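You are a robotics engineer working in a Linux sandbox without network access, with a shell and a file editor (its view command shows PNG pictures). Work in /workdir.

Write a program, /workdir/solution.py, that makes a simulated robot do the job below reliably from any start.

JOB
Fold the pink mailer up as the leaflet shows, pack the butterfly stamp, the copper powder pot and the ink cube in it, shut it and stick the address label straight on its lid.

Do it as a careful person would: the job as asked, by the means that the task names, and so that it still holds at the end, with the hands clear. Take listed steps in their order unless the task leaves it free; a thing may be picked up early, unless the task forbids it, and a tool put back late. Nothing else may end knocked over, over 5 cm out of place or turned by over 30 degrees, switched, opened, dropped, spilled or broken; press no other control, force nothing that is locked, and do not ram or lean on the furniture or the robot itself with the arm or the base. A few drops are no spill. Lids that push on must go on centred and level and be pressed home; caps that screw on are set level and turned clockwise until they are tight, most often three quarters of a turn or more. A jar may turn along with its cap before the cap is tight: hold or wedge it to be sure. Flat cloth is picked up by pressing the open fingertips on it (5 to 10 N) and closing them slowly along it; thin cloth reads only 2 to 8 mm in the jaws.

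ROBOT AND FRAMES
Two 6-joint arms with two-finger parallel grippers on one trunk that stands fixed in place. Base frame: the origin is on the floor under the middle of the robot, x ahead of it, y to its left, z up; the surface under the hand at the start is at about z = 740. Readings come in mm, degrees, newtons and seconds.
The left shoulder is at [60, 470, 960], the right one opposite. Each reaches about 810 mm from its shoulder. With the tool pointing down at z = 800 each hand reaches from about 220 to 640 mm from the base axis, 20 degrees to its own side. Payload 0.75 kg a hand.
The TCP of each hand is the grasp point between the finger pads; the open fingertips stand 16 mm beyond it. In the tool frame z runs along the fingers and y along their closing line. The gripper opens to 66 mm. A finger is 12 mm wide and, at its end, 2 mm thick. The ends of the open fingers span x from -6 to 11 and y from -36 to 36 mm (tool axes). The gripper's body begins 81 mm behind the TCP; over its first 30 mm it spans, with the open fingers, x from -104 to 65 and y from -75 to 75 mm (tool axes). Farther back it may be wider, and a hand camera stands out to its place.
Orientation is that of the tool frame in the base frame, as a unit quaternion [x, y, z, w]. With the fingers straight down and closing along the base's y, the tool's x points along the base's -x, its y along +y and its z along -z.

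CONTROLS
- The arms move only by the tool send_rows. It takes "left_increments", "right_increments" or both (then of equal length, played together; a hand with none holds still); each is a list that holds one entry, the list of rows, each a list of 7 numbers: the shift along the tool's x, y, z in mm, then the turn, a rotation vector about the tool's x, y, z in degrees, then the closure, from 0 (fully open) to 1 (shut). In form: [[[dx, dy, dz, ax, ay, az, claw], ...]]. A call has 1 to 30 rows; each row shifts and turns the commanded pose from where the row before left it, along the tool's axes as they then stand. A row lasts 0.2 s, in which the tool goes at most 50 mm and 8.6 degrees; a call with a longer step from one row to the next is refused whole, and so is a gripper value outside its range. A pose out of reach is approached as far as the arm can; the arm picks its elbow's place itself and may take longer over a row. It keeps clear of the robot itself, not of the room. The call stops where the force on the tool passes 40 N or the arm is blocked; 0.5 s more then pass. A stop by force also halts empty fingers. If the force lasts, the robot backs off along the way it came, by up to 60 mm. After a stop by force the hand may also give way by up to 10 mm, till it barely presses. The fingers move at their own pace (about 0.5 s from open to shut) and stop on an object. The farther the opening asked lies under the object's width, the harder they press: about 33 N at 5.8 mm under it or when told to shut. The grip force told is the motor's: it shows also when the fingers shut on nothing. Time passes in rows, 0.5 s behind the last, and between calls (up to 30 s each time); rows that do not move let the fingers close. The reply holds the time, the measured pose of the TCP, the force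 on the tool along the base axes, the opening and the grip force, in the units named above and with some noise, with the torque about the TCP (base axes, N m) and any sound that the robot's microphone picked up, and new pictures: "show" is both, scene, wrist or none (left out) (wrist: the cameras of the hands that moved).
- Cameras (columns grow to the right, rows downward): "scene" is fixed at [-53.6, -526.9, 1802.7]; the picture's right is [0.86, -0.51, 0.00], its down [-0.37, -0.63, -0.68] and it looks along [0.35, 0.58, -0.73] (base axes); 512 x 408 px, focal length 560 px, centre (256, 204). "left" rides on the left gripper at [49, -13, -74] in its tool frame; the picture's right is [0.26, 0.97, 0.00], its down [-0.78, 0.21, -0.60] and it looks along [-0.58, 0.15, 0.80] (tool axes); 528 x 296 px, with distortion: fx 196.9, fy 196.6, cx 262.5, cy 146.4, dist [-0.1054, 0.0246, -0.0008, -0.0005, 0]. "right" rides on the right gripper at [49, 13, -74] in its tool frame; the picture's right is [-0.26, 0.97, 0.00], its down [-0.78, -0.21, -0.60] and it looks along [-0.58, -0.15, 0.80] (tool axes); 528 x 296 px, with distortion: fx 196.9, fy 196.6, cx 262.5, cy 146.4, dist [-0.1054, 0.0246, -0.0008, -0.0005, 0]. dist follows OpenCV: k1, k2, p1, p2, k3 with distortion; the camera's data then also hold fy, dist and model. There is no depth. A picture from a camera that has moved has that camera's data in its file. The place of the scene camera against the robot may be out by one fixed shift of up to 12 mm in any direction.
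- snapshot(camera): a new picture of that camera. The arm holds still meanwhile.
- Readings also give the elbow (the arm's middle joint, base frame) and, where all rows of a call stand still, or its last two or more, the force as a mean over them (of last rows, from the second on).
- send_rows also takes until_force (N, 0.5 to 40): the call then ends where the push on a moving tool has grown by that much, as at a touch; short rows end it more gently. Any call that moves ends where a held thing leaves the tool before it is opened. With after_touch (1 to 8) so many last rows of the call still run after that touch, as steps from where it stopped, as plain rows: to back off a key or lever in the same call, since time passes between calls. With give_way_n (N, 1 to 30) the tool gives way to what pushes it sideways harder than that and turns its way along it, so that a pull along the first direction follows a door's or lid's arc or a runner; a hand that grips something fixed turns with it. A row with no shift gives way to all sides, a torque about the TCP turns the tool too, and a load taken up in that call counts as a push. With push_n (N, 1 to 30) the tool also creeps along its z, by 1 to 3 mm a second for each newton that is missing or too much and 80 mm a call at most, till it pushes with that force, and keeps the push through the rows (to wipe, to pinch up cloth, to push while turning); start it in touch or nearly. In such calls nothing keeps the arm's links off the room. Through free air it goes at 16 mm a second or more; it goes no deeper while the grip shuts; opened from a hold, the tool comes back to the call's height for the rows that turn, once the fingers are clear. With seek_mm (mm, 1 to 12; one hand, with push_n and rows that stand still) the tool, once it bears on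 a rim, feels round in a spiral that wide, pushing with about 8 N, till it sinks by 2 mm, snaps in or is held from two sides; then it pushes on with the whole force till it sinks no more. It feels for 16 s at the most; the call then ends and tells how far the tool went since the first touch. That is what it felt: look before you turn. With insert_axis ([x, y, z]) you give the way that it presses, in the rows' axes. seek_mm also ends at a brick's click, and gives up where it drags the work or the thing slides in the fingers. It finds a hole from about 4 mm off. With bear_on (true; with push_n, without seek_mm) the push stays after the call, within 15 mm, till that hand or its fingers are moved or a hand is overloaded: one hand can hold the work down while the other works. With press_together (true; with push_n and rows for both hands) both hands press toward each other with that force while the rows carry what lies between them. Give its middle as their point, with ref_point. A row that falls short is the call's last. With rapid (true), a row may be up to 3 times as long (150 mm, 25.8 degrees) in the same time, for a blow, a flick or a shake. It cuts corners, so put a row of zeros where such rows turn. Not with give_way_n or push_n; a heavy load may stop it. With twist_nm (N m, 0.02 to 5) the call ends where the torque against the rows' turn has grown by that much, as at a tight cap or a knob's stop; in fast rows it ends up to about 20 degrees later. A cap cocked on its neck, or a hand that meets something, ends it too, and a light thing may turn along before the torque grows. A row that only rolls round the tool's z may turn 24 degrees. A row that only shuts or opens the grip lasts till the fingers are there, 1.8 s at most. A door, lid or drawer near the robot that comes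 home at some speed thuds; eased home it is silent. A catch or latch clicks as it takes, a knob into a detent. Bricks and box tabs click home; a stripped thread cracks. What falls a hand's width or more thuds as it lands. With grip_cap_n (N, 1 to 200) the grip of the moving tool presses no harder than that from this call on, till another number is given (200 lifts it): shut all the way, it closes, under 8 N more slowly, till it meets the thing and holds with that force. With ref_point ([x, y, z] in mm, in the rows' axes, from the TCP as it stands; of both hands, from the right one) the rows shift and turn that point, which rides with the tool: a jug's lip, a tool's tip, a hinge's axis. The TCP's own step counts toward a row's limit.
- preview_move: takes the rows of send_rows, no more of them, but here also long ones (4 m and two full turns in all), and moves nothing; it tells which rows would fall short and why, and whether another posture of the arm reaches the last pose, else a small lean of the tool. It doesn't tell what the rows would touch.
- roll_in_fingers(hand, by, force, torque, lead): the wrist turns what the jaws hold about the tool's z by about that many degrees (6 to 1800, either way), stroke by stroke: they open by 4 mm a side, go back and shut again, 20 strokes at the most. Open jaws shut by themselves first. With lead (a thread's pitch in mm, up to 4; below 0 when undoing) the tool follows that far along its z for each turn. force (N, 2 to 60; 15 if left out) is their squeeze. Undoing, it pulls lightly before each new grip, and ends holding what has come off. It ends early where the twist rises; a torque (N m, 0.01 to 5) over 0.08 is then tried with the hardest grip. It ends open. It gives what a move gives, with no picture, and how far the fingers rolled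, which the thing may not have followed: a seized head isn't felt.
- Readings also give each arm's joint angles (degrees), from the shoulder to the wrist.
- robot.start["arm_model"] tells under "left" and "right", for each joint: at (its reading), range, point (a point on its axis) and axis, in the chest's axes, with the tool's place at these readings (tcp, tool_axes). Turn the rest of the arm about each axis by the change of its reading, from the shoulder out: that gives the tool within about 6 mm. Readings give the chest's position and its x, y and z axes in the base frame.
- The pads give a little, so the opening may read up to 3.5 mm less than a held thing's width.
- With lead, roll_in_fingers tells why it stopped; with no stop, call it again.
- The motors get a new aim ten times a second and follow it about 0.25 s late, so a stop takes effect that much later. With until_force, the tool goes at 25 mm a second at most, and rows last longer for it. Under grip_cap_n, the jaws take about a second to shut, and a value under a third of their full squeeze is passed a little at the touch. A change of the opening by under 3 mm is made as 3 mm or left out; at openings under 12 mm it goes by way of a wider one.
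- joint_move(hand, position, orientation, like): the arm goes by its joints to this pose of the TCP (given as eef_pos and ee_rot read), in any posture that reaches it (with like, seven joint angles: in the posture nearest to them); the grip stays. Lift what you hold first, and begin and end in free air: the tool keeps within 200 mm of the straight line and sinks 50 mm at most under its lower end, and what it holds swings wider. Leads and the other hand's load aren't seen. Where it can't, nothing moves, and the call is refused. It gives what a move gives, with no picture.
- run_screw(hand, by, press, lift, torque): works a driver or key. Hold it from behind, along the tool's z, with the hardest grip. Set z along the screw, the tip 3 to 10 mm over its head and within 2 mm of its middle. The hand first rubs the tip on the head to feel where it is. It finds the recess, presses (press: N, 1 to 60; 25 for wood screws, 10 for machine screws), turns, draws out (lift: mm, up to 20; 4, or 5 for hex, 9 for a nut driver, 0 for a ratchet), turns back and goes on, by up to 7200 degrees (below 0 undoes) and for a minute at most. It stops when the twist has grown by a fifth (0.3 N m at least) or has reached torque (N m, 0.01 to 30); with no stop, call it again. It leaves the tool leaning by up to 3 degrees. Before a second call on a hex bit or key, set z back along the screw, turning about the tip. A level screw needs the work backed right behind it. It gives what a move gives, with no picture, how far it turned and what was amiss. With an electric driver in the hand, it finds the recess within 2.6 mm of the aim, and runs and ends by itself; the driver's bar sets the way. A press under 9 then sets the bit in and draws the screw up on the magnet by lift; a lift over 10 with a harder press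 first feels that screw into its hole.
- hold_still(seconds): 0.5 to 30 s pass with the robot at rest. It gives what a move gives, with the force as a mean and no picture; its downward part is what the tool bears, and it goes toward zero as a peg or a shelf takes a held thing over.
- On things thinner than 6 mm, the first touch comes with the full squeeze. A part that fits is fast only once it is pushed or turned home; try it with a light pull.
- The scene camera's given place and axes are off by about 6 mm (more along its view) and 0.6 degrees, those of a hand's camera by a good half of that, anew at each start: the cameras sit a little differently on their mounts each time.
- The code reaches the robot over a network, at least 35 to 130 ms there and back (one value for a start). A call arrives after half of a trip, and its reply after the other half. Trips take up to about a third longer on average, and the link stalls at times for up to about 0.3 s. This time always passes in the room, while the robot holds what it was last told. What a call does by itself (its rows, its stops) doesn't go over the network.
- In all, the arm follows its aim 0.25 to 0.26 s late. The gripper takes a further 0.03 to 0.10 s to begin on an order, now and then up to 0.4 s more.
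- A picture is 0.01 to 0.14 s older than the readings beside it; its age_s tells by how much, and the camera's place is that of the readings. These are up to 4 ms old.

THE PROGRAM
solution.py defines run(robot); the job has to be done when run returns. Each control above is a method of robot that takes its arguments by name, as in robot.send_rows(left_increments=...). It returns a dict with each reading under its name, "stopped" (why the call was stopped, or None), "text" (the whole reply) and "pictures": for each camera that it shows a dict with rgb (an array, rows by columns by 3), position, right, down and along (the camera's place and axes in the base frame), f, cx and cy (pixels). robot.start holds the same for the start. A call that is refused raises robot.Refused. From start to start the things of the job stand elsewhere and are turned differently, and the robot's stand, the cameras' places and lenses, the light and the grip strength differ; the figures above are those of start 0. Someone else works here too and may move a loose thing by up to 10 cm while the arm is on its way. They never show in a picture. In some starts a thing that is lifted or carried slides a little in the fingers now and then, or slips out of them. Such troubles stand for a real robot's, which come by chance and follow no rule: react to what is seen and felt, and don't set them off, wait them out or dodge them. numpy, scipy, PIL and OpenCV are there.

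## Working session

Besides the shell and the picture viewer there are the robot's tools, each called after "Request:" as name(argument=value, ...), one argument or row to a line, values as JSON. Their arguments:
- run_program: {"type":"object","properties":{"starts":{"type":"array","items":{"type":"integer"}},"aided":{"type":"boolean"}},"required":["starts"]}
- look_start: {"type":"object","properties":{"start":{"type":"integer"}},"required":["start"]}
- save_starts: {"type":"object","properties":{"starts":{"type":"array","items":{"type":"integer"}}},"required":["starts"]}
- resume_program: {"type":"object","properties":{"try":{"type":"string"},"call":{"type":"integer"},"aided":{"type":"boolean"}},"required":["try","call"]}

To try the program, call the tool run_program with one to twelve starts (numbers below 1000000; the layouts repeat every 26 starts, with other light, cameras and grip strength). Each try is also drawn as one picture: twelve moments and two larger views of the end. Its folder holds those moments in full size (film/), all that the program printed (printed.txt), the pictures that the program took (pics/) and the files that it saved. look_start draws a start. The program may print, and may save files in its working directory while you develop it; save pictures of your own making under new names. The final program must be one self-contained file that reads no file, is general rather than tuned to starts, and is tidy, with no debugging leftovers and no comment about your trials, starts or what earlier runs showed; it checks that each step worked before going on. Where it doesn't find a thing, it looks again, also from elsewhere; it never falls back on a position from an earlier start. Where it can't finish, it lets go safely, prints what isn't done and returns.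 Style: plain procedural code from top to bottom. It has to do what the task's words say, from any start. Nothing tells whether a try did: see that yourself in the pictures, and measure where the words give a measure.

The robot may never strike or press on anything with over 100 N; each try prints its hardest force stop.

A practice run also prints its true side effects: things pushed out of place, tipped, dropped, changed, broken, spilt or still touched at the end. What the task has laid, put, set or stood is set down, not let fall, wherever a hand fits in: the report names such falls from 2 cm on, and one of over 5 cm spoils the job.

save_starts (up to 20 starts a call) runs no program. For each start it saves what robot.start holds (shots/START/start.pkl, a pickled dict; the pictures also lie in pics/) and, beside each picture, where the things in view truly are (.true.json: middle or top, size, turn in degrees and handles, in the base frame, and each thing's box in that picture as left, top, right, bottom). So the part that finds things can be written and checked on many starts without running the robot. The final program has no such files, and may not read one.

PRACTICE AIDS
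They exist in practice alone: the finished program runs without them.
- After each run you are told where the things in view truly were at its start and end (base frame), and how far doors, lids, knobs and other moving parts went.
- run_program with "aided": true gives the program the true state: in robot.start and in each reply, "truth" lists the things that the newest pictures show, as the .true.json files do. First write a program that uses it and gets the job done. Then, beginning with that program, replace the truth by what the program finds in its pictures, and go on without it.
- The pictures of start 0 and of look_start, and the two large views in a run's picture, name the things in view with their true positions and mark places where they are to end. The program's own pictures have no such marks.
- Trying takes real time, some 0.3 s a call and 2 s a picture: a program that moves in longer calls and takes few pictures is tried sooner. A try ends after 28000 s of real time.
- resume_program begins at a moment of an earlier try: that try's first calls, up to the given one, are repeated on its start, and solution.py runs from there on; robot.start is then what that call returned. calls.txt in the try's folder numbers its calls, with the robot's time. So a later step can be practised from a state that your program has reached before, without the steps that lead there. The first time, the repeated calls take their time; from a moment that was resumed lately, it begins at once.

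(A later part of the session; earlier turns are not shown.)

```bash
cd /workdir && for r in 077_start27 077_start28 077_start33 077_start34 078_start31 078_start40 078_start41 078_start42; do echo "##### $r"; tmp/n.sh $r 22 26 230 | grep -E "wing|==" ; done; sed -n 120,220p src/dev.py
```

```text
##### 077_start27
 542 == 22 fold the right wing
 545 [397 0 -87] Ltop=86 Rtop=84 Lout=90 Lin=93 Rout=90 Rin=95 | moved [ 1 1 -0] err [1 0 0.3] | fold_wing:1823
 561 probe right wing [1 1 1] Rwing=172 Rtop=84 Rin=95 Rout=90 B=90 Ltop=86 Lin=93 | l off [-4 1 -4] w1.8 r off [ 2 -3 -2] w6.2 CLICK
 566 == 23 fold the left wing
 572 [399 -3 -87] Rwing=93 Ltop=86 Rtop=84 Lout=90 Rout=90 Rin=95 Lin=93 | moved [ 2 -3 0] err [1 0 0.4] | fold_wing:1823
 589 probe left wing [ 3 -0 0] Lwing=172 Rwing=93 Ltop=86 Lin=93 Lout=90 B=90 Rtop=84 Rin=95 | l off [-1 -0 0] w6.0 r off [ 2 2 -1] w1.8 CLICK
 592 == 24 fold the tuck flap
 598 probe 18 r37 [ 5 -4 1] Lwing=172 tuck=18 lid=6 Ltop=86 Lin=93 Lout=90 B=90 Rwing=93 F=90 Rtop=84 T=2 | l off [ 2 -3 -0] w6.2 r off [4 7 0] w0.0 CLICK
 600 probe 26 r36 [ 5 -5 1] Lwing=172 tuck=24 lid=6 Ltop=86 Lin=93 Lout=90 B=90 Rwing=93 F=90 Rtop=84 T=2 | l off [ 2 -4 -1] w6.2 r off [ 8 11 1] w0.0 CLICK
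 602 probe 36 r39 [ 5 -5 1] Lwing=172 tuck=31 lid=7 Ltop=86 Lin=93 Lout=90 B=90 Rwing=93 F=90 Rtop=84 | l off [ 2 -4 -1] w6.2 r off [ 7 12 4] w0.0 CLICK
 604 probe 50 r43 [ 5 -5 1] Lwing=172 tuck=47 lid=7 Ltop=86 Lin=93 Lout=90 B=90 Rwing=93 F=90 Rtop=84 | l off [ 2 -5 -1] w6.2 r off [4 8 7] w0.0 CLICK
 606 probe 63 r43 [ 5 -5 1] Lwing=172 tuck=63 lid=6 Ltop=86 Lin=93 Lout=90 B=90 Rwing=93 F=90 Rtop=84 | l off [ 2 -5 -1] w6.2 r off [ 1 4 10] w0.0 CLICK
 608 probe 79 r42 [ 5 -5 1] Lwing=172 tuck=82 lid=4 Ltop=86 Lin=93 Lout=90 Rwing=93 B=90 Rtop=84 F=90 | l off [ 2 -5 -1] w6.2 r off [-2 1 9] w0.0 CLICK
 610 probe 91 r41 [ 5 -5 1] Lwing=172 tuck=97 lid=4 Ltop=86 Rwing=93 Lin=93 Lout=90 B=90 Rtop=84 F=90 | l off [ 2 -5 -1] w6.2 r off [-5 -1 10] w0.0 CLICK
 612 probe 102 r40 [ 5 -5 1] Lwing=172 tuck=109 lid=4 Ltop=86 Rwing=93 Lin=93 Lout=90 B=90 Rtop=84 F=90 | l off [ 2 -5 -1] w6.2 r off [-7 -3 11] w0.0 CLICK
 620 [407 -6 -85] Lwing=104 Rwing=93 Ltop=86 tuck=55 Rtop=84 Lout=90 Lin=93 Rout=90 Rin=95 | moved [ 8 -3 2] err [ 1 0 -0.2] | fold_tuck_flap:1854
 620 == 25 shut the lid
 626 [407 -8 -85] Ltop=86 Lout=90 Lin=93 Lwing=104 B=90 F=90 tuck=55 Rwing=93 Rtop=84 | moved [-0 -2 -0] err [ 1 -2 -0.4] | shut_lid:1875
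 633 probe lid80 [-1 2 0] Ltop=86 Lwing=103 tuck=55 Lout=90 Lin=93 lid=75 F=90 Rwing=93 Rtop=84 B=91 | l off [-1 -1 -1] w0.0 r off [-1 4 8] w0.0 CLICK
 638 probe vee [-0 2 0] tuck=117 Ltop=86 Lwing=103 Lout=89 Lin=93 lid=74 F=90 Rwing=93 Rtop=84 B=88 | l off [-2 -1 -1] w0.0 r off [-6 -2 8] w32.4 CLICK
 646 [408 -7 -84] Ltop=86 Rtop=84 Lout=90 Lwing=103 Lin=93 Rwing=93 Rout=90 Rin=95 lid=91 F=89 tuck=88 B=91 | moved [0 1 1] err [1 0 0.1] lid~85 | shut_lid:1894
 646 == 26 take the label
 648 [408 -7 -84] Ltop=86 Rtop=84 Lout=90 Lwing=103 Lin=93 Rwing=93 Rout=90 Rin=95 lid=91 F=89 tuck=88 B=91 | moved [ 0 -0 0] err [1 0 0.2] | take_label:1912
##### 077_start28
 542 == 22 fold the right wing
 545 [400 2 -87] Ltop=91 Rtop=93 Lout=90 Lin=88 Rout=90 Rin=86 | moved [ 0 1 -0] err [-0 0 0.1] | fold_wing:1823
 559 probe right wing [2 1 1] Rwing=172 Rtop=93 Rin=86 Rout=90 B=90 Ltop=91 Lin=88 | l off [-1 -0 -0] w1.9 r off [ 1 -3 -2] w6.1 CLICK
 564 == 23 fold the left wing
 569 [402 -0 -87] Rwing=94 Ltop=91 Rtop=93 Lout=90 Rout=90 Lin=88 Rin=86 | moved [ 2 -3 -0] err [ 0 -0 0.4] | fold_wing:1823
 583 probe left wing [ 3 -1 -0] Lwing=172 Rwing=94 Ltop=91 Lin=88 Lout=90 B=90 Rtop=93 Rin=86 | l off [ 0 -3 -2] w6.1 r off [ 2 -1 -3] w1.9 CLICK
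 586 == 24 fold the tuck flap
 592 probe 16 r37 [ 6 -4 1] Lwing=172 tuck=14 lid=5 Ltop=91 Lin=88 Lout=90 B=90 Rwing=94 F=90 Rtop=93 | l off [ 3 -5 -1] w6.5 r off [3 5 1] w0.0 CLICK
 594 probe 25 r37 [ 6 -5 1] Lwing=172 tuck=21 lid=6 Ltop=91 Lin=88 Lout=90 B=90 Rwing=94 F=90 Rtop=93 | l off [ 3 -6 -1] w6.5 r off [6 8 2] w0.0 CLICK
 596 probe 33 r37 [ 6 -5 1] Lwing=172 tuck=27 lid=6 Ltop=91 Lin=88 Lout=90 B=90 Rwing=94 F=90 Rtop=93 | l off [ 3 -6 -1] w6.5 r off [ 9 12 4] w0.0 CLICK
 598 probe 42 r41 [ 6 -4 1] Lwing=172 tuck=35 lid=7 Ltop=91 Lin=88 Lout=90 B=90 Rwing=94 F=90 Rtop=93 | l off [ 3 -7 -1] w6.8 r off [ 7 12 9] w0.0 CLICK
 600 probe 56 r44 [ 6 -4 1] Lwing=172 tuck=50 lid=7 Ltop=91 Lin=88 Lout=90 B=90 Rwing=94 F=90 Rtop=93 | l off [ 3 -7 -1] w6.8 r off [ 3 8 12] w0.0 CLICK
 602 probe 69 r44 [ 6 -5 1] Lwing=172 tuck=67 lid=7 Ltop=91 Lin=88 Lout=90 B=90 Rwing=94 F=90 Rtop=93 | l off [ 3 -7 -1] w6.8 r off [-1 4 14] w0.0 CLICK
 604 probe 85 r43 [ 6 -5 1] Lwing=172 tuck=87 lid=6 Ltop=91 Lin=88 Lout=90 Rwing=94 B=90 Rtop=93 F=90 | l off [ 3 -6 -1] w6.5 r off [-5 -1 13] w0.0 CLICK
 606 probe 100 r42 [ 6 -5 1] Lwing=172 tuck=106 lid=6 Ltop=91 Rwing=94 Lin=88 Lout=90 B=90 Rtop=93 F=90 | l off [ 3 -5 -1] w6.5 r off [-6 -3 12] w0.0 CLICK
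 614 [411 -1 -84] Lwing=104 Rwing=94 Ltop=91 tuck=54 Rtop=93 Lout=90 Lin=88 Rout=90 Rin=86 | moved [ 9 -0 3] err [-0 0 -0.5] | fold_tuck_flap:1854
 614 == 25 shut the lid
 618 [411 -1 -84] Ltop=94 Lout=90 Lin=85 Lwing=104 B=90 F=90 tuck=54 Rwing=94 Rtop=93 | moved [-0 -1 -0] err [-0 -1 -0.6] | shut_lid:1875
 625 probe lid80 [-1 1 1] Ltop=94 Lwing=103 tuck=53 Lout=90 Lin=85 lid=77 F=90 Rwing=94 Rtop=93 Rin=86 | l off [-0 0 1] w0.0 r off [-0 1 6] w0.0 CLICK
 630 probe vee [-1 1 1] tuck=115 Ltop=94 Lwing=103 Lout=90 Lin=85 lid=76 F=90 Rwing=94 Rtop=93 Rin=86 | l off [-0 0 1] w0.0 r off [-2 -4 5] w31.9 CLICK
 638 [410 -1 -84] Ltop=94 Rtop=93 Lout=90 Lwing=103 Lin=85 Rwing=94 Rout=90 Rin=86 lid=91 F=89 tuck=88 B=91 | moved [-1 1 1] err [-0 -0 0.1] | shut_lid:1894
 638 == 26 take the label
 640 [410 -1 -84] Ltop=94 Rtop=93 Lout=90 Lwing=103 Lin=85 Rwing=94 Rout=90 Rin=86 lid=91 F=89 tuck=88 B=91 | moved [0 0 0] err [-0 -0 0.1] | take_label:1912
##### 077_start33
 595 == 22 fold the right wing
 598 [398 1 -89] Ltop=83 Rtop=94 Lout=90 Lin=96 Rout=90 Rin=86 | moved [ 1 2 -0] err [1 1 0.1] | fold_wing:1823
 611 probe right wing [ 2 1 -0] Rwing=172 Rtop=94 Rin=86 Rout=90 B=90 Ltop=83 Lin=96 T=2 | l off [-3 1 -2] w1.8 r off [ 1 -1 -2] w5.9 CLICK
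 616 == 23 fold the left wing
 622 [407 1 -89] Rwing=95 Ltop=83 Rtop=94 Lout=90 Lin=96 Rout=90 Rin=86 | moved [ 8 -0 0] err [1 2 0.2] | fold_wing:1823
 637 probe left wing [ 3 -2 -1] Lwing=172 Rwing=95 Ltop=83 Lin=96 Lout=90 B=90 Rtop=94 Rin=86 | l off [-1 -4 -4] w6.1 r off [ 1 0 -1] w1.8 CLICK
 640 == 24 fold the tuck flap
 646 probe 20 r34 [ 8 -6 2] Lwing=172 tuck=21 lid=6 Ltop=83 Lin=96 Lout=90 B=90 Rwing=95 F=90 Rtop=94 | l off [ 2 -4 -1] w6.1 r off [ 3 5 -3] w0.0 CLICK
 648 probe 29 r38 [ 8 -7 2] Lwing=172 tuck=27 lid=6 Ltop=83 Lin=96 Lout=90 B=90 Rwing=95 F=90 Rtop=94 | l off [ 2 -5 -1] w6.1 r off [5 7 0] w0.0 CLICK
 650 probe 36 r40 [ 8 -7 2] Lwing=172 tuck=34 lid=6 Ltop=83 Lin=96 Lout=90 B=90 Rwing=95 F=90 Rtop=94 | l off [ 2 -5 -1] w6.1 r off [ 7 10 6] w0.0 CLICK
 652 probe 52 r44 [ 8 -7 2] Lwing=172 tuck=50 lid=6 Ltop=83 Lin=96 Lout=90 B=90 Rwing=95 F=90 Rtop=94 | l off [ 2 -5 -1] w6.2 r off [2 5 8] w0.0 CLICK
 654 probe 66 r42 [ 8 -7 2] Lwing=172 tuck=65 lid=5 Ltop=83 Lin=96 Lout=90 B=90 Rwing=95 F=90 Rtop=94 | l off [ 2 -5 -1] w6.1 r off [-1 2 10] w0.0 CLICK
 656 probe 82 r42 [ 8 -7 2] Lwing=172 tuck=82 lid=5 Ltop=83 Lin=96 Lout=90 Rwing=95 B=90 F=90 Rtop=94 | l off [ 2 -5 -1] w6.1 r off [-4 -1 9] w0.0 CLICK
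 658 probe 95 r41 [ 8 -7 2] Lwing=172 tuck=97 lid=5 Ltop=83 Lin=96 Rwing=95 Lout=90 B=90 Rtop=94 F=90 | l off [ 2 -5 -1] w6.1 r off [-6 -3 9] w0.0 CLICK
 660 probe 105 r41 [ 8 -7 2] Lwing=172 tuck=108 lid=4 Ltop=83 Rwing=95 Lin=96 Lout=90 B=90 Rtop=94 F=90 | l off [ 2 -4 -0] w5.9 r off [-7 -4 8] w0.0 CLICK
 668 [417 -2 -87] Lwing=104 Rwing=95 Ltop=83 Rtop=94 tuck=54 Lout=90 Lin=96 Rout=90 Rin=86 | moved [10 -3 2] err [ 1 1 -0.4] | fold_tuck_flap:1854
 668 == 25 shut the lid
 673 [417 -2 -86] Ltop=83 Lout=90 Lin=96 Lwing=104 B=90 F=90 tuck=54 Rwing=95 Rtop=94 | moved [-0 -1 1] err [0 0 0.3] tuck~61 | shut_lid:1875
 680 probe lid80 [-0 -0 -0] Ltop=83 Lwing=103 tuck=54 Lout=90 Lin=96 lid=73 F=90 Rwing=95 Rtop=94 B=91 | l off [-2 1 -2] w0.0 r off [-2 4 9] w0.0 CLICK
 685 probe vee [ 1 -0 0] tuck=117 Ltop=83 Lwing=103 Lout=90 Lin=96 lid=72 F=90 Rwing=95 Rtop=94 B=88 | l off [-2 1 -2] w0.0 r off [-4 -2 8] w32.5 CLICK
 693 [417 -1 -87] Ltop=83 Rtop=94 Lout=90 Lwing=103 Lin=96 Rwing=95 Rout=90 Rin=86 lid=91 F=89 tuck=88 B=91 | moved [ 0 1 -0] err [-0 2 -0.3] | shut_lid:1894
 693 == 26 take the label
 695 [417 -1 -87] Ltop=83 Rtop=94 Lout=90 Lwing=103 Lin=96 Rwing=95 Rout=90 Rin=86 lid=91 F=89 tuck=88 B=91 | moved [-0 0 0] err [-0 2 -0.2] | take_label:1912
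##### 077_start34
 545 == 22 fold the right wing
 548 [404 -2 -89] Ltop=83 Rtop=93 Lout=90 Lin=96 Rout=90 Rin=86 | moved [ 0 1 -0] err [-1 1 0.3] | fold_wing:1823
 561 probe right wing [ 5 -1 0] Rwing=172 Rtop=93 Rin=86 Rout=90 B=90 Ltop=83 Lin=96 | l off [-1 2 -1] w1.9 r off [ 0 -2 -1] w6.2 CLICK
 566 == 23 fold the left wing
 572 [411 -3 -88] Rwing=94 Ltop=83 Rtop=93 Lout=90 Lin=96 Rout=90 Rin=86 | moved [ 7 -1 0] err [-0 1 0.1] | fold_wing:1823
 586 probe left wing [ 4 -3 -0] Lwing=172 Rwing=94 Ltop=83 Lin=96 Lout=90 B=90 Rtop=93 Rin=86 | l off [-1 -2 -2] w5.9 r off [ 3 0 -1] w1.9 CLICK
 589 == 24 fold the tuck flap
 596 probe 16 r37 [ 7 -6 1] Lwing=172 tuck=14 lid=7 Ltop=83 Lin=96 Lout=90 B=90 Rwing=94 F=90 Rtop=93 | l off [ 2 -5 -1] w6.2 r off [3 6 1] w0.0 CLICK
 598 probe 24 r37 [ 8 -6 1] Lwing=172 tuck=18 lid=8 Ltop=83 Lin=96 Lout=90 B=90 Rwing=94 F=90 Rtop=93 | l off [ 2 -6 -1] w6.2 r off [7 9 2] w0.0 CLICK
 600 probe 33 r37 [ 8 -6 1] Lwing=172 tuck=25 lid=8 Ltop=83 Lin=96 Lout=90 B=90 Rwing=94 F=90 Rtop=93 | l off [ 2 -6 -1] w6.5 r off [10 12 4] w0.0 CLICK
 602 probe 42 r41 [ 8 -6 1] Lwing=172 tuck=33 lid=9 Ltop=83 Lin=96 Lout=90 B=90 Rwing=94 F=90 Rtop=93 | l off [ 3 -7 -1] w6.5 r off [ 7 12 9] w0.0 CLICK
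 604 probe 57 r44 [ 8 -6 1] Lwing=172 tuck=50 lid=8 Ltop=83 Lin=96 Lout=90 B=90 Rwing=94 F=90 Rtop=93 | l off [ 3 -7 -1] w6.5 r off [ 2 7 12] w0.0 CLICK
 606 probe 71 r44 [ 8 -6 1] Lwing=172 tuck=70 lid=8 Ltop=83 Lin=96 Lout=90 B=90 Rwing=94 F=90 Rtop=93 | l off [ 3 -6 -1] w6.5 r off [-1 3 13] w0.0 CLICK
 608 probe 87 r43 [ 8 -6 1] Lwing=172 tuck=89 lid=7 Ltop=83 Lin=96 Lout=90 Rwing=94 B=90 Rtop=93 F=90 | l off [ 2 -6 -1] w6.2 r off [-4 -0 12] w0.0 CLICK
 610 probe 103 r42 [ 8 -6 1] Lwing=172 tuck=109 lid=6 Ltop=83 Rwing=94 Lin=96 Lout=90 B=90 Rtop=93 F=90 | l off [ 3 -5 -1] w6.2 r off [-4 -2 10] w0.0 CLICK
 618 [420 -7 -87] Rwing=94 Lwing=104 Ltop=83 Rtop=93 tuck=55 Lout=90 Rout=90 Lin=96 Rin=86 | moved [ 9 -4 2] err [-0 1 -0.2] | fold_tuck_flap:1854
 618 == 25 shut the lid
 622 [420 -8 -86] Ltop=83 Lout=90 Lin=96 Lwing=104 B=90 F=90 tuck=55 Rwing=94 Rtop=93 | moved [ 0 -0 0] err [0 1 0.3] | shut_lid:1875
 629 probe lid80 [-0 -1 -0] Ltop=83 Lwing=103 tuck=55 Lout=90 Lin=96 lid=75 F=90 Rwing=94 Rtop=93 Rin=86 | l off [-1 0 -0] w0.0 r off [1 0 7] w0.0 CLICK
 636 probe vee [11 -1 2] Ltop=83 tuck=99 Lout=90 Lin=96 Lwing=103 F=90 lid=77 Rwing=94 Rtop=93 Rin=86 | l off [ -9 -9 -23] w0.0 r off [-1 -5 4] w31.6 CLICK
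 644 [427 -8 -85] Ltop=83 Rtop=93 Lout=90 Lin=96 Lwing=103 Rwing=94 Rout=90 Rin=86 lid=92 F=89 tuck=88 B=91 | moved [ 7 -1 2] err [-1 2 0.4] | shut_lid:1894
 644 == 26 take the label
 647 [427 -8 -85] Ltop=83 Rtop=93 Lout=90 Lin=96 Lwing=103 Rwing=94 Rout=90 Rin=86 lid=92 F=89 B=91 tuck=88 | moved [ 0 -0 0] err None | take_label:1912
##### 078_start31
 598 == 22 fold the right wing
 601 [395 1 -86] Ltop=85 Rtop=87 Lout=90 Lin=95 Rout=90 Rin=92 | moved [0 1 0] err [0 1 0.1] | fold_wing:1841
 619 probe right wing [ 3 0 -0] Rwing=172 Rtop=87 Rin=92 Rout=90 B=90 Ltop=85 Lin=95 | l off [-2 1 -1] w1.9 r off [-0 -3 1] w6.1 CLICK
 624 == 23 fold the left wing
 630 [396 -1 -86] Rwing=94 Ltop=85 Rtop=87 Lout=90 Lin=95 Rout=90 Rin=92 | moved [ 2 -2 -0] err [-0 1 0] | fold_wing:1841
 643 probe left wing [ 2 -4 -0] Lwing=172 Rwing=94 Ltop=85 Lin=94 Lout=90 B=90 Rtop=87 Rin=92 | l off [ 1 -0 -2] w5.7 r off [ 4 2 -2] w1.9 CLICK
 646 == 24 fold the tuck flap
 654 probe 19 r38 [ 5 -7 2] Lwing=172 tuck=16 lid=6 Ltop=85 Lin=94 Lout=90 B=90 Rwing=94 F=90 Rtop=87 | l off [ 3 -5 -1] w6.1 r off [3 3 1] w0.0 CLICK
 656 probe 28 r38 [ 5 -7 2] Lwing=172 tuck=24 lid=6 Ltop=85 Lin=94 Lout=90 B=90 Rwing=94 F=90 Rtop=87 | l off [ 3 -5 -1] w6.1 r off [6 6 3] w0.0 CLICK
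 658 probe 36 r39 [ 5 -7 2] Lwing=172 tuck=30 lid=6 Ltop=85 Lin=94 Lout=90 B=90 Rwing=94 F=90 Rtop=87 | l off [ 3 -6 -1] w6.1 r off [8 9 6] w0.0 CLICK
 660 probe 42 r41 [ 5 -7 2] Lwing=172 tuck=37 lid=6 Ltop=85 Lin=94 Lout=90 B=90 Rwing=94 F=90 Rtop=87 | l off [ 3 -6 -1] w6.1 r off [ 8 11 12] w0.0 CLICK
 662 probe 56 r43 [ 5 -7 2] Lwing=172 tuck=54 lid=6 Ltop=85 Lin=94 Lout=90 B=90 Rwing=94 F=90 Rtop=87 | l off [ 3 -6 -1] w6.1 r off [ 3 7 15] w0.0 CLICK
 664 probe 75 r43 [ 5 -7 2] Lwing=172 tuck=76 lid=6 Ltop=85 Lin=94 Lout=90 B=90 Rwing=94 F=90 Rtop=87 | l off [ 3 -6 -1] w6.1 r off [-1 3 13] w0.0 CLICK
 666 probe 89 r43 [ 5 -7 2] Lwing=172 tuck=93 lid=6 Ltop=85 Lin=94 Lout=90 Rwing=94 B=90 Rtop=87 F=90 | l off [ 3 -6 -1] w6.1 r off [-3 -1 13] w0.0 CLICK
 668 probe 101 r40 [ 5 -7 2] Lwing=172 tuck=110 lid=3 Ltop=85 Rwing=94 Lin=94 Lout=90 B=90 Rtop=87 F=90 | l off [ 3 -4 -1] w5.7 r off [-5 -0 14] w0.0 CLICK
 676 [404 -4 -85] Lwing=104 Rwing=94 Ltop=85 tuck=56 Rtop=87 Lout=90 Lin=94 Rout=90 Rin=92 | moved [ 8 -4 1] err [-1 0 -0.4] | fold_tuck_flap:1872
 676 == 25 shut the lid
 682 [404 -4 -85] Ltop=92 Lout=89 Lin=88 Lwing=104 B=90 F=90 tuck=56 Rwing=94 Rtop=87 | moved [-0 0 0] err [-1 0 -0.4] | shut_lid:1893
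 687 probe lid80 [ 0 -0 0] Ltop=95 Lwing=103 tuck=56 Lout=90 Lin=84 lid=77 F=90 Rwing=94 Rtop=87 B=91 | l off [0 2 1] w0.0 r off [0 4 5] w0.0 CLICK
 692 probe vee [1 1 1] tuck=117 Ltop=95 Lwing=103 Lout=89 Lin=84 lid=76 F=90 Rwing=94 Rtop=87 B=88 | l off [0 2 1] w0.0 r off [-4 0 4] w32.7 CLICK
 700 [405 -3 -84] Ltop=95 Rtop=87 Lout=90 Lwing=103 Lin=84 Rwing=94 Rout=90 Rin=92 lid=91 F=89 tuck=88 B=91 | moved [1 1 1] err [-1 0 -0.1] | shut_lid:1913
 700 == 26 take the label
 702 [405 -3 -84] Ltop=95 Rtop=87 Lout=90 Lwing=103 Lin=84 Rwing=94 Rout=90 Rin=92 lid=91 F=89 tuck=88 B=91 | moved [-0 0 0] err [-1 1 -0.1] | take_label:1931
##### 078_start40
 562 == 22 fold the right wing
 565 [396 10 -89] Ltop=87 Rtop=92 Lout=90 Lin=93 Rout=90 Rin=87 | moved [1 2 0] err [1 1 0] | fold_wing:1841
 579 probe right wing [3 1 1] Rwing=172 lid=2 Rtop=92 Rin=87 Rout=90 B=90 Ltop=87 Lin=93 T=2 | l off [-2 2 -1] w2.0 r off [0 1 1] w7.0 CLICK
 584 == 23 fold the left wing
 590 [403 11 -89] Rwing=101 Rtop=92 Ltop=87 Rout=90 Lout=90 Rin=87 Lin=93 | moved [8 0 0] err [0 1 0.1] | fold_wing:1841
 607 probe left wing [ 4 -2 -1] Lwing=172 Rwing=101 Ltop=87 Lin=93 Lout=90 B=90 Rtop=92 Rin=87 | l off [-1 -2 -1] w6.8 r off [ 3 1 -3] w2.0 CLICK
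 610 == 24 fold the tuck flap
 619 probe 17 r34 [ 7 -6 -0] Lwing=172 tuck=14 Ltop=87 lid=8 Lin=93 Lout=90 B=90 Rwing=101 F=90 Rtop=92 | l off [ 1 -5 -1] w6.1 r off [ 5 6 -3] w0.0 CLICK
 621 probe 24 r36 [ 7 -6 -1] Lwing=172 tuck=16 Ltop=87 lid=9 Lin=93 Lout=90 B=90 Rwing=101 F=90 Rtop=92 | l off [ 1 -5 -2] w6.2 r off [ 7 10 -1] w0.0 CLICK
 623 probe 38 r39 [ 7 -7 -1] Lwing=172 tuck=25 Ltop=87 lid=10 Lin=93 Lout=90 B=90 Rwing=101 F=90 Rtop=92 | l off [ 1 -6 -2] w6.5 r off [ 7 10 1] w0.0 CLICK
 625 probe 44 r41 [ 8 -7 -1] Lwing=172 tuck=28 Ltop=87 lid=12 Lin=93 Lout=90 B=90 Rwing=101 F=90 Rtop=92 | l off [ 1 -6 -2] w7.0 r off [ 6 11 7] w0.0 CLICK
 627 probe 54 r41 [ 8 -7 -1] Lwing=172 tuck=42 Ltop=87 lid=12 Lin=93 Lout=90 B=90 Rwing=101 F=90 Rtop=92 | l off [ 1 -6 -2] w7.0 r off [ 5 10 11] w0.0 CLICK
 629 probe 73 r42 [ 8 -7 -1] Lwing=172 tuck=68 Ltop=87 lid=11 Lin=93 Lout=90 B=90 Rwing=101 F=90 Rtop=92 | l off [ 1 -6 -2] w7.0 r off [2 6 9] w0.0 CLICK
 631 probe 85 r41 [ 8 -7 -1] Lwing=172 tuck=87 Ltop=87 lid=10 Lin=93 Lout=90 Rwing=101 B=90 F=90 Rtop=92 | l off [ 1 -6 -2] w6.7 r off [-1 4 11] w0.0 CLICK
 633 probe 100 r42 [ 8 -7 -1] Lwing=172 tuck=108 lid=7 Ltop=87 Lin=93 Lout=90 Rwing=101 B=90 Rtop=92 F=90 | l off [ 1 -5 -2] w6.2 r off [-2 1 10] w0.0 CLICK
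 641 [414 6 -88] Rwing=101 Lwing=104 Rtop=92 tuck=54 Ltop=87 Rout=90 Rin=87 Lout=90 Lin=93 | moved [11 -5 1] err [-0 0 -0.6] | fold_tuck_flap:1872
 641 == 25 shut the lid
 645 [414 5 -88] Ltop=87 Lout=90 Lin=93 Lwing=104 B=91 F=90 tuck=54 Rwing=101 Rtop=92 | moved [-0 -1 -0] err [-0 -1 -0.9] | shut_lid:1893
 650 probe lid80 [0 1 1] Ltop=87 Lwing=103 tuck=54 Lout=90 Lin=93 lid=77 F=90 Rwing=101 Rtop=92 B=91 | l off [ 0 -0 1] w0.0 r off [-1 2 6] w0.0 CLICK
 655 probe vee [0 1 1] tuck=116 Ltop=87 Lwing=103 Lout=90 lid=77 Lin=92 F=90 Rwing=101 Rtop=92 B=89 | l off [ 0 -0 0] w0.0 r off [-4 -3 5] w32.5 CLICK
 663 [414 5 -87] Rtop=92 Ltop=87 Rout=90 Rwing=101 Lout=90 Rin=87 Lwing=103 Lin=92 lid=91 F=89 tuck=88 B=91 | moved [0 1 1] err [-1 1 -0.3] | shut_lid:1913
 663 == 26 take the label
 666 [414 5 -87] Rtop=92 Ltop=87 Rout=90 Rwing=101 Lout=90 Rin=87 Lwing=103 Lin=92 lid=91 F=89 B=91 tuck=88 | moved [-0 -0 0] err None | take_label:1931
##### 078_start41
 630 == 22 fold the right wing
 633 [394 10 -92] Ltop=94 Rtop=90 Lout=90 Lin=85 Rout=90 Rin=89 | moved [ 0 -0 0] err [-2 1 0.4] | fold_wing:1841
 648 probe right wing [ 2 -1 0] Rwing=172 Rtop=90 Rin=89 Rout=90 B=90 Ltop=94 Lin=85 | l off [ 0 0 -0] w2.0 r off [ 2 -4 -4] w5.9 CLICK
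 653 == 23 fold the left wing
 659 [397 7 -91] Rwing=93 Rtop=90 Ltop=94 Rout=90 Rin=89 Lout=90 Lin=85 | moved [ 3 -3 0] err [-1 0 -0.2] | fold_wing:1841
 677 probe left wing [ 4 -1 0] Lwing=172 Rwing=93 Ltop=94 Lin=85 Lout=90 B=90 Rtop=90 Rin=89 | l off [-1 -0 -2] w5.6 r off [ 2 0 -2] w2.0 CLICK
 680 == 24 fold the tuck flap
 688 probe 17 r39 [ 6 -6 2] Lwing=172 tuck=14 lid=6 Ltop=94 Lin=85 Lout=90 B=90 Rwing=93 F=90 Rtop=90 | l off [ 3 -4 -1] w5.7 r off [3 6 2] w0.0 CLICK
 690 probe 22 r39 [ 6 -7 2] Lwing=172 tuck=18 lid=6 Ltop=94 Lin=85 Lout=90 B=90 Rwing=93 F=90 Rtop=90 | l off [ 3 -4 -1] w5.7 r off [ 6 11 6] w0.0 CLICK
 692 probe 34 r39 [ 6 -6 2] Lwing=172 tuck=28 lid=6 Ltop=94 Lin=85 Lout=90 B=90 Rwing=93 F=90 Rtop=90 | l off [ 3 -4 -1] w5.7 r off [ 8 12 8] w0.0 CLICK
 694 probe 41 r39 [ 6 -6 2] Lwing=172 tuck=34 lid=7 Ltop=94 Lin=85 Lout=90 B=90 Rwing=93 F=90 Rtop=90 | l off [ 3 -5 -1] w6.0 r off [ 6 15 12] w0.0 CLICK
 696 probe 59 r45 [ 6 -7 2] Lwing=172 tuck=56 lid=7 Ltop=94 Lin=85 Lout=90 B=90 Rwing=93 F=90 Rtop=90 | l off [ 3 -5 -1] w6.2 r off [ 0 7 13] w0.0 CLICK
 698 probe 75 r45 [ 6 -7 2] Lwing=172 tuck=76 lid=7 Ltop=94 Lin=85 Lout=90 Rwing=93 B=90 F=90 Rtop=90 | l off [ 3 -5 -1] w6.0 r off [-3 2 13] w0.0 CLICK
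 700 probe 90 r43 [ 6 -7 2] Lwing=172 tuck=97 lid=6 Ltop=94 Lin=85 Rwing=93 Lout=90 B=90 Rtop=90 F=90 | l off [ 3 -4 -1] w5.9 r off [-4 -1 12] w0.0 CLICK
 702 probe 103 r41 [ 6 -7 2] Lwing=172 tuck=112 lid=5 Ltop=94 Rwing=93 Lin=85 Lout=90 B=90 Rtop=90 F=90 | l off [ 3 -4 -1] w5.7 r off [-5 -3 12] w0.0 CLICK
 710 [403 3 -89] Rwing=93 Lwing=104 tuck=57 Rtop=90 Ltop=94 Rout=90 Rin=89 Lout=90 Lin=85 | moved [ 6 -4 2] err [-2 0 -0.5] | fold_tuck_flap:1872
 710 == 25 shut the lid
 716 [403 3 -89] Ltop=94 Lout=90 Lin=85 Lwing=104 B=90 F=90 tuck=57 Rwing=93 Rtop=90 | moved [ 0 -0 0] err [-2 -0 -0.4] tuck~51 | shut_lid:1893
 721 probe lid80 [2 0 0] Ltop=94 Lwing=103 tuck=57 Lout=90 Lin=85 lid=76 F=90 Rwing=93 Rtop=90 B=91 | l off [ 2 -1 2] w0.0 r off [-2 2 7] w0.0 CLICK
 726 probe vee [2 0 0] Ltop=94 tuck=115 Lwing=103 Lout=90 Lin=85 lid=75 F=90 Rwing=93 Rtop=90 B=89 | l off [ 2 -1 2] w0.0 r off [-4 -3 7] w31.2 CLICK
 734 [403 3 -89] Rtop=90 Ltop=94 Lout=90 Rwing=93 Rout=90 Lwing=103 Rin=89 Lin=85 lid=91 F=89 tuck=88 B=91 | moved [-0 0 1] err [-2 1 0.2] lid~84 | shut_lid:1913
 734 == 26 take the label
 736 [403 3 -89] Rtop=90 Ltop=94 Lout=90 Rwing=93 Rout=90 Lwing=103 Rin=89 Lin=85 lid=91 F=89 tuck=88 B=91 | moved [ 0 -0 -0] err [-2 1 0.2] | take_label:1931
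##### 078_start42
 547 == 22 fold the right wing
 550 [399 15 -92] Ltop=82 Rtop=82 Lout=90 Lin=98 Rout=90 Rin=97 | moved [ 1 -0 -0] err [-1 1 -0] | fold_wing:1841
 564 probe right wing [ 1 -1 0] Rwing=172 Rtop=82 Rin=97 Rout=90 B=90 Ltop=82 Lin=98 | l off [-1 -0 -2] w1.8 r off [ 0 -4 -0] w6.0 CLICK
 569 == 23 fold the left wing
 575 [401 14 -92] Rwing=94 Rtop=82 Ltop=82 Rout=90 Rin=97 Lout=90 Lin=98 | moved [ 3 -0 0] err [-1 1 0.3] | fold_wing:1841
 588 probe left wing [ 3 -2 -1] Lwing=172 Rwing=94 Ltop=82 Lin=98 Lout=90 B=90 Rtop=82 Rin=97 | l off [-1 -0 -1] w5.4 r off [ 1 -0 -0] w1.8 CLICK
 591 == 24 fold the tuck flap
 597 probe 20 r37 [ 8 -6 2] Lwing=172 tuck=20 lid=7 Ltop=82 Lin=98 Lout=90 B=90 Rwing=94 F=90 Rtop=82 T=2 | l off [ 1 -1 -1] w5.4 r off [ 5 8 -1] w0.0 CLICK
 599 probe 30 r38 [ 8 -6 2] Lwing=172 tuck=26 lid=7 Ltop=82 Lin=98 Lout=90 B=90 Rwing=94 F=90 Rtop=82 T=2 | l off [ 1 -2 -1] w5.4 r off [ 7 11 1] w0.0 CLICK
 601 probe 37 r38 [ 8 -6 2] Lwing=172 tuck=32 lid=7 Ltop=82 Lin=98 Lout=90 B=90 Rwing=94 F=90 Rtop=82 T=2 | l off [ 1 -2 -1] w5.4 r off [ 9 14 5] w0.0 CLICK
 603 probe 51 r41 [ 8 -6 2] Lwing=172 tuck=48 lid=7 Ltop=82 Lin=98 Lout=90 B=90 Rwing=94 F=90 Rtop=82 | l off [ 1 -2 -1] w5.7 r off [ 6 12 7] w0.0 CLICK
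 605 probe 64 r43 [ 8 -6 2] Lwing=172 tuck=64 lid=7 Ltop=82 Lin=98 Lout=90 B=90 Rwing=94 F=90 Rtop=82 | l off [ 1 -2 -1] w5.7 r off [ 3 8 10] w0.0 CLICK
 607 probe 78 r42 [ 8 -6 2] Lwing=172 tuck=81 lid=6 Ltop=82 Lin=98 Lout=90 Rwing=94 B=90 Rtop=82 F=90 | l off [ 1 -3 -1] w5.7 r off [-0 4 10] w0.0 CLICK
 609 probe 91 r42 [ 8 -7 2] Lwing=172 tuck=98 lid=6 Ltop=82 Lin=98 Rwing=94 Lout=90 B=90 Rtop=82 F=90 | l off [ 1 -3 -1] w5.7 r off [-2 1 11] w0.0 CLICK
 611 probe 107 r41 [ 8 -7 2] Lwing=172 tuck=116 lid=5 Ltop=82 Rwing=94 Lin=98 Lout=90 B=90 Rtop=82 F=90 | l off [ 1 -2 -1] w5.4 r off [-2 -1 8] w0.0 CLICK
 619 [408 9 -91] Rwing=94 Lwing=104 Rtop=82 tuck=60 Ltop=82 Rout=90 Rin=97 Lout=90 Lin=98 | moved [ 7 -5 1] err [-2 1 -0.8] | fold_tuck_flap:1872
 619 == 25 shut the lid
 623 [409 8 -90] Ltop=87 Lout=90 Lin=92 Lwing=104 B=90 F=90 tuck=60 Rwing=94 Rtop=82 | moved [ 1 -1 0] err [-1 1 -0.7] tuck~54 | shut_lid:1893
 629 probe lid80 [ 1 -1 1] Ltop=88 Lwing=103 tuck=59 Lout=90 Lin=91 lid=76 F=90 Rwing=94 Rtop=82 B=91 | l off [ 2 -1 2] w0.0 r off [-1 4 6] w0.0 CLICK
 636 probe vee [ 1 -1 1] Ltop=88 tuck=115 Lwing=103 Lout=90 Lin=91 lid=76 F=90 Rwing=94 Rtop=82 B=90 | l off [2 0 2] w0.0 r off [-4 -4 3] w32.7 CLICK
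 644 [409 9 -89] Ltop=88 Rtop=82 Lout=90 Lwing=103 Rout=90 Rwing=94 Lin=91 Rin=97 lid=91 F=89 tuck=88 B=91 | moved [-0 0 1] err [-2 2 0.2] | shut_lid:1913
 644 == 26 take the label
 646 [409 8 -89] Ltop=88 Rtop=82 Lout=90 Lwing=103 Rout=90 Rwing=94 Lin=91 Rin=97 lid=91 F=89 tuck=88 B=91 | moved [-0 -0 -0] err [-2 2 0.2] | take_label:1931
         '' if LAST['hit'] > 0.8 else 'HIT %.2f' % LAST['hit'], '|', callers().split('<')[-1])
    return ok
def probe(tag):
    if 'MOCK' in globals() or 'gauge' not in S:
        return
    T = scene_truth()
    place, fold = true_state(T)
    note('  probe %-7s' % tag, describe(place - S['place'] if place is not None else 0, fold), '|',
         *['%s off %s w%.1f' % (h[0], ((where(h)[0] - aimed(h)[0]) @ Rz(S['place'][2])).round(), S[h]['width']) for h in HANDS], 'CLICK' * S['clicked'])
def true_thing(T, name):
    t = T[name]
    return gauge(np.array(t['centre']) + [0, 0, t['size'][2] / 2], t['yaw'])
def match(pic, name, middle, half):
    if 'MOCK' in globals():
        return (1 * (half > 20),) + S['seen'].get(name, true_thing(S['first'], name))
    out = REAL['match'](pic, name, middle, half)
    dump('data.pkl', dict(context(), kind='match', name=name, middle=middle, half=half, out=out, pics=[packed_pic(pic)], T=pic['truth']))
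    text = ''
    if name in pic['truth']:
        top, yaw = true_thing(pic['truth'], name)
        text = 'err %s %.0f tilt %.0f' % ((out[1] - top).round(), 0 if name == POT else wrap(out[2] - yaw), pic['truth'][name]['tilt'])
    note('match', name.split()[-1], half, '%.2f' % out[0], out[1].round(), '%.0f' % out[2], text, 'in box', ((out[1] - at(0, 0)) @ Rz(S['place'][2])).round(), '%.1f' % wrap(out[2] - S['place'][2]))
    return out
def find_blank():
    T = {t['name']: t for t in S['robot'].start.get('truth', [])}
    S.pop('gauge', None)
    if 'MOCK' in globals():
        S['first'], S['place'] = T, true_state(T)[0]
        return True
    PICS.clear()
    ok = REAL['find_blank']()
    for p in PICS:
        T.update(p['truth'])
    dump('data.pkl', dict(context(), kind='overview', pics=[packed_pic(p) for p in PICS], T=T))
    S['first'] = T
    note('blank', S['place'], 'true', true_state(T)[0], 'hit %.2f' % LAST['hit'])
    return ok
def calibrate(pics):
    if 'MOCK' in globals():
        return True
    T = pics[-1]['truth'] if 'pink mailer' in pics[-1]['truth'] else S['first']
    dump('data.pkl', dict(context(), kind='survey', pics=[packed_pic(p) for p in pics], T=T))
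    true = true_state(T)[0]
    ok = REAL['calibrate'](pics)
    if true is not None:
        S['gauge'] = true, S['place'].copy()
    note('gauge', None if true is None else S['place'] - true, 'chi', S.get('chi'), ok)
    return ok
_attempt = attempt
def run(robot):
    first, t0 = 0, time.time()
    if CK:
        import base64
        d = pickle.loads(base64.b64decode(CK))
        S.clear(); S.update(packed=[], goals={n: i['goal'] for n, i in ITEMS.items()}); S.update(d['S']); first = d['k'] + 1
        S['robot'] = Counter(robot, d['n'])
    else:
        setup(Counter(robot))
    for k, (what, tries, S['creases'], act, *args) in list(enumerate(steps()))[first:]:
        count = [0]
        def counted(*a):
            count[0] += 1
            return act(*a)
        note('== %d %s' % (k, what))
        try:
            attempt(what, counted, *args, tries=tries)
        except Failed as e:
            print('FAILED step %d %s at call %d: %s' % (k, e, S['robot'].n, describe(S.get('place', 0), S['fold'])))
            return
        if count[0] > 1 + (act in (turn_blank, fold_back_wall)):
            print('step %d (%s) took %d tries' % (k, what, count[0]))
        if 'MOCK' not in globals():
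            keep = {a: v for a, v in S.items() if a not in ('robot', 'reply')}
            pickle.dump(dict(S=keep, k=k, n=S['robot'].n), open('ck_%02d.pkl' % k, 'wb'))
        if k == UPTO:
            break
    print('ended after step %d, call %d, %.0f s real' % (k, S['robot'].n, time.time() - t0))
```

```bash
cd /workdir && cat mk.sh && grep -n "probe(" src/c_job.py && ./mk.sh && tail -3 solution.py
```

```text
#!/bin/bash
# mk.sh [upto] [checkpoint] : dev build
cd /workdir; cat src/a_motion.py src/b_vision.py src/c_job.py src/dev.py > solution.py
[ -n "$1" ] && echo "UPTO = $1" >> solution.py
if [ -n "$2" ]; then echo "CK = '$(base64 -w0 $2)'" >> solution.py; python3 -c "import pickle,sys; d=pickle.load(open('$2','rb')); print('resume at call', d['n'])"; fi
python3 -m py_compile solution.py
575:        probe('to %s room %.0f' % (foot, room[np.argmax(np.minimum(room, 25) - 0.02 * distance)]))
700:        probe('%.0f r%.0f F%s' % (angle, np.hypot(v, z), (np.array(S['reply']['right_wrist_force']) @ Rz(S['place'][2])).round()))
811:    probe('heeled')
814:    probe('up')
816:    probe('70')
819:    probe('76')
821:    probe('118')
839:    probe('free')
861:    probe('over')
864:    probe('backed')
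866:    probe('curl')
872:        probe('pinch')
984:    probe('held')
988:    probe(h + ' wing')
1010:        probe('%.0f r%.0f' % (angle, np.hypot(v, z)))
1045:        probe('lid80')
1053:    probe('vee')
        if k == UPTO:
            break
    print('ended after step %d, call %d, %.0f s real' % (k, S['robot'].n, time.time() - t0))
```

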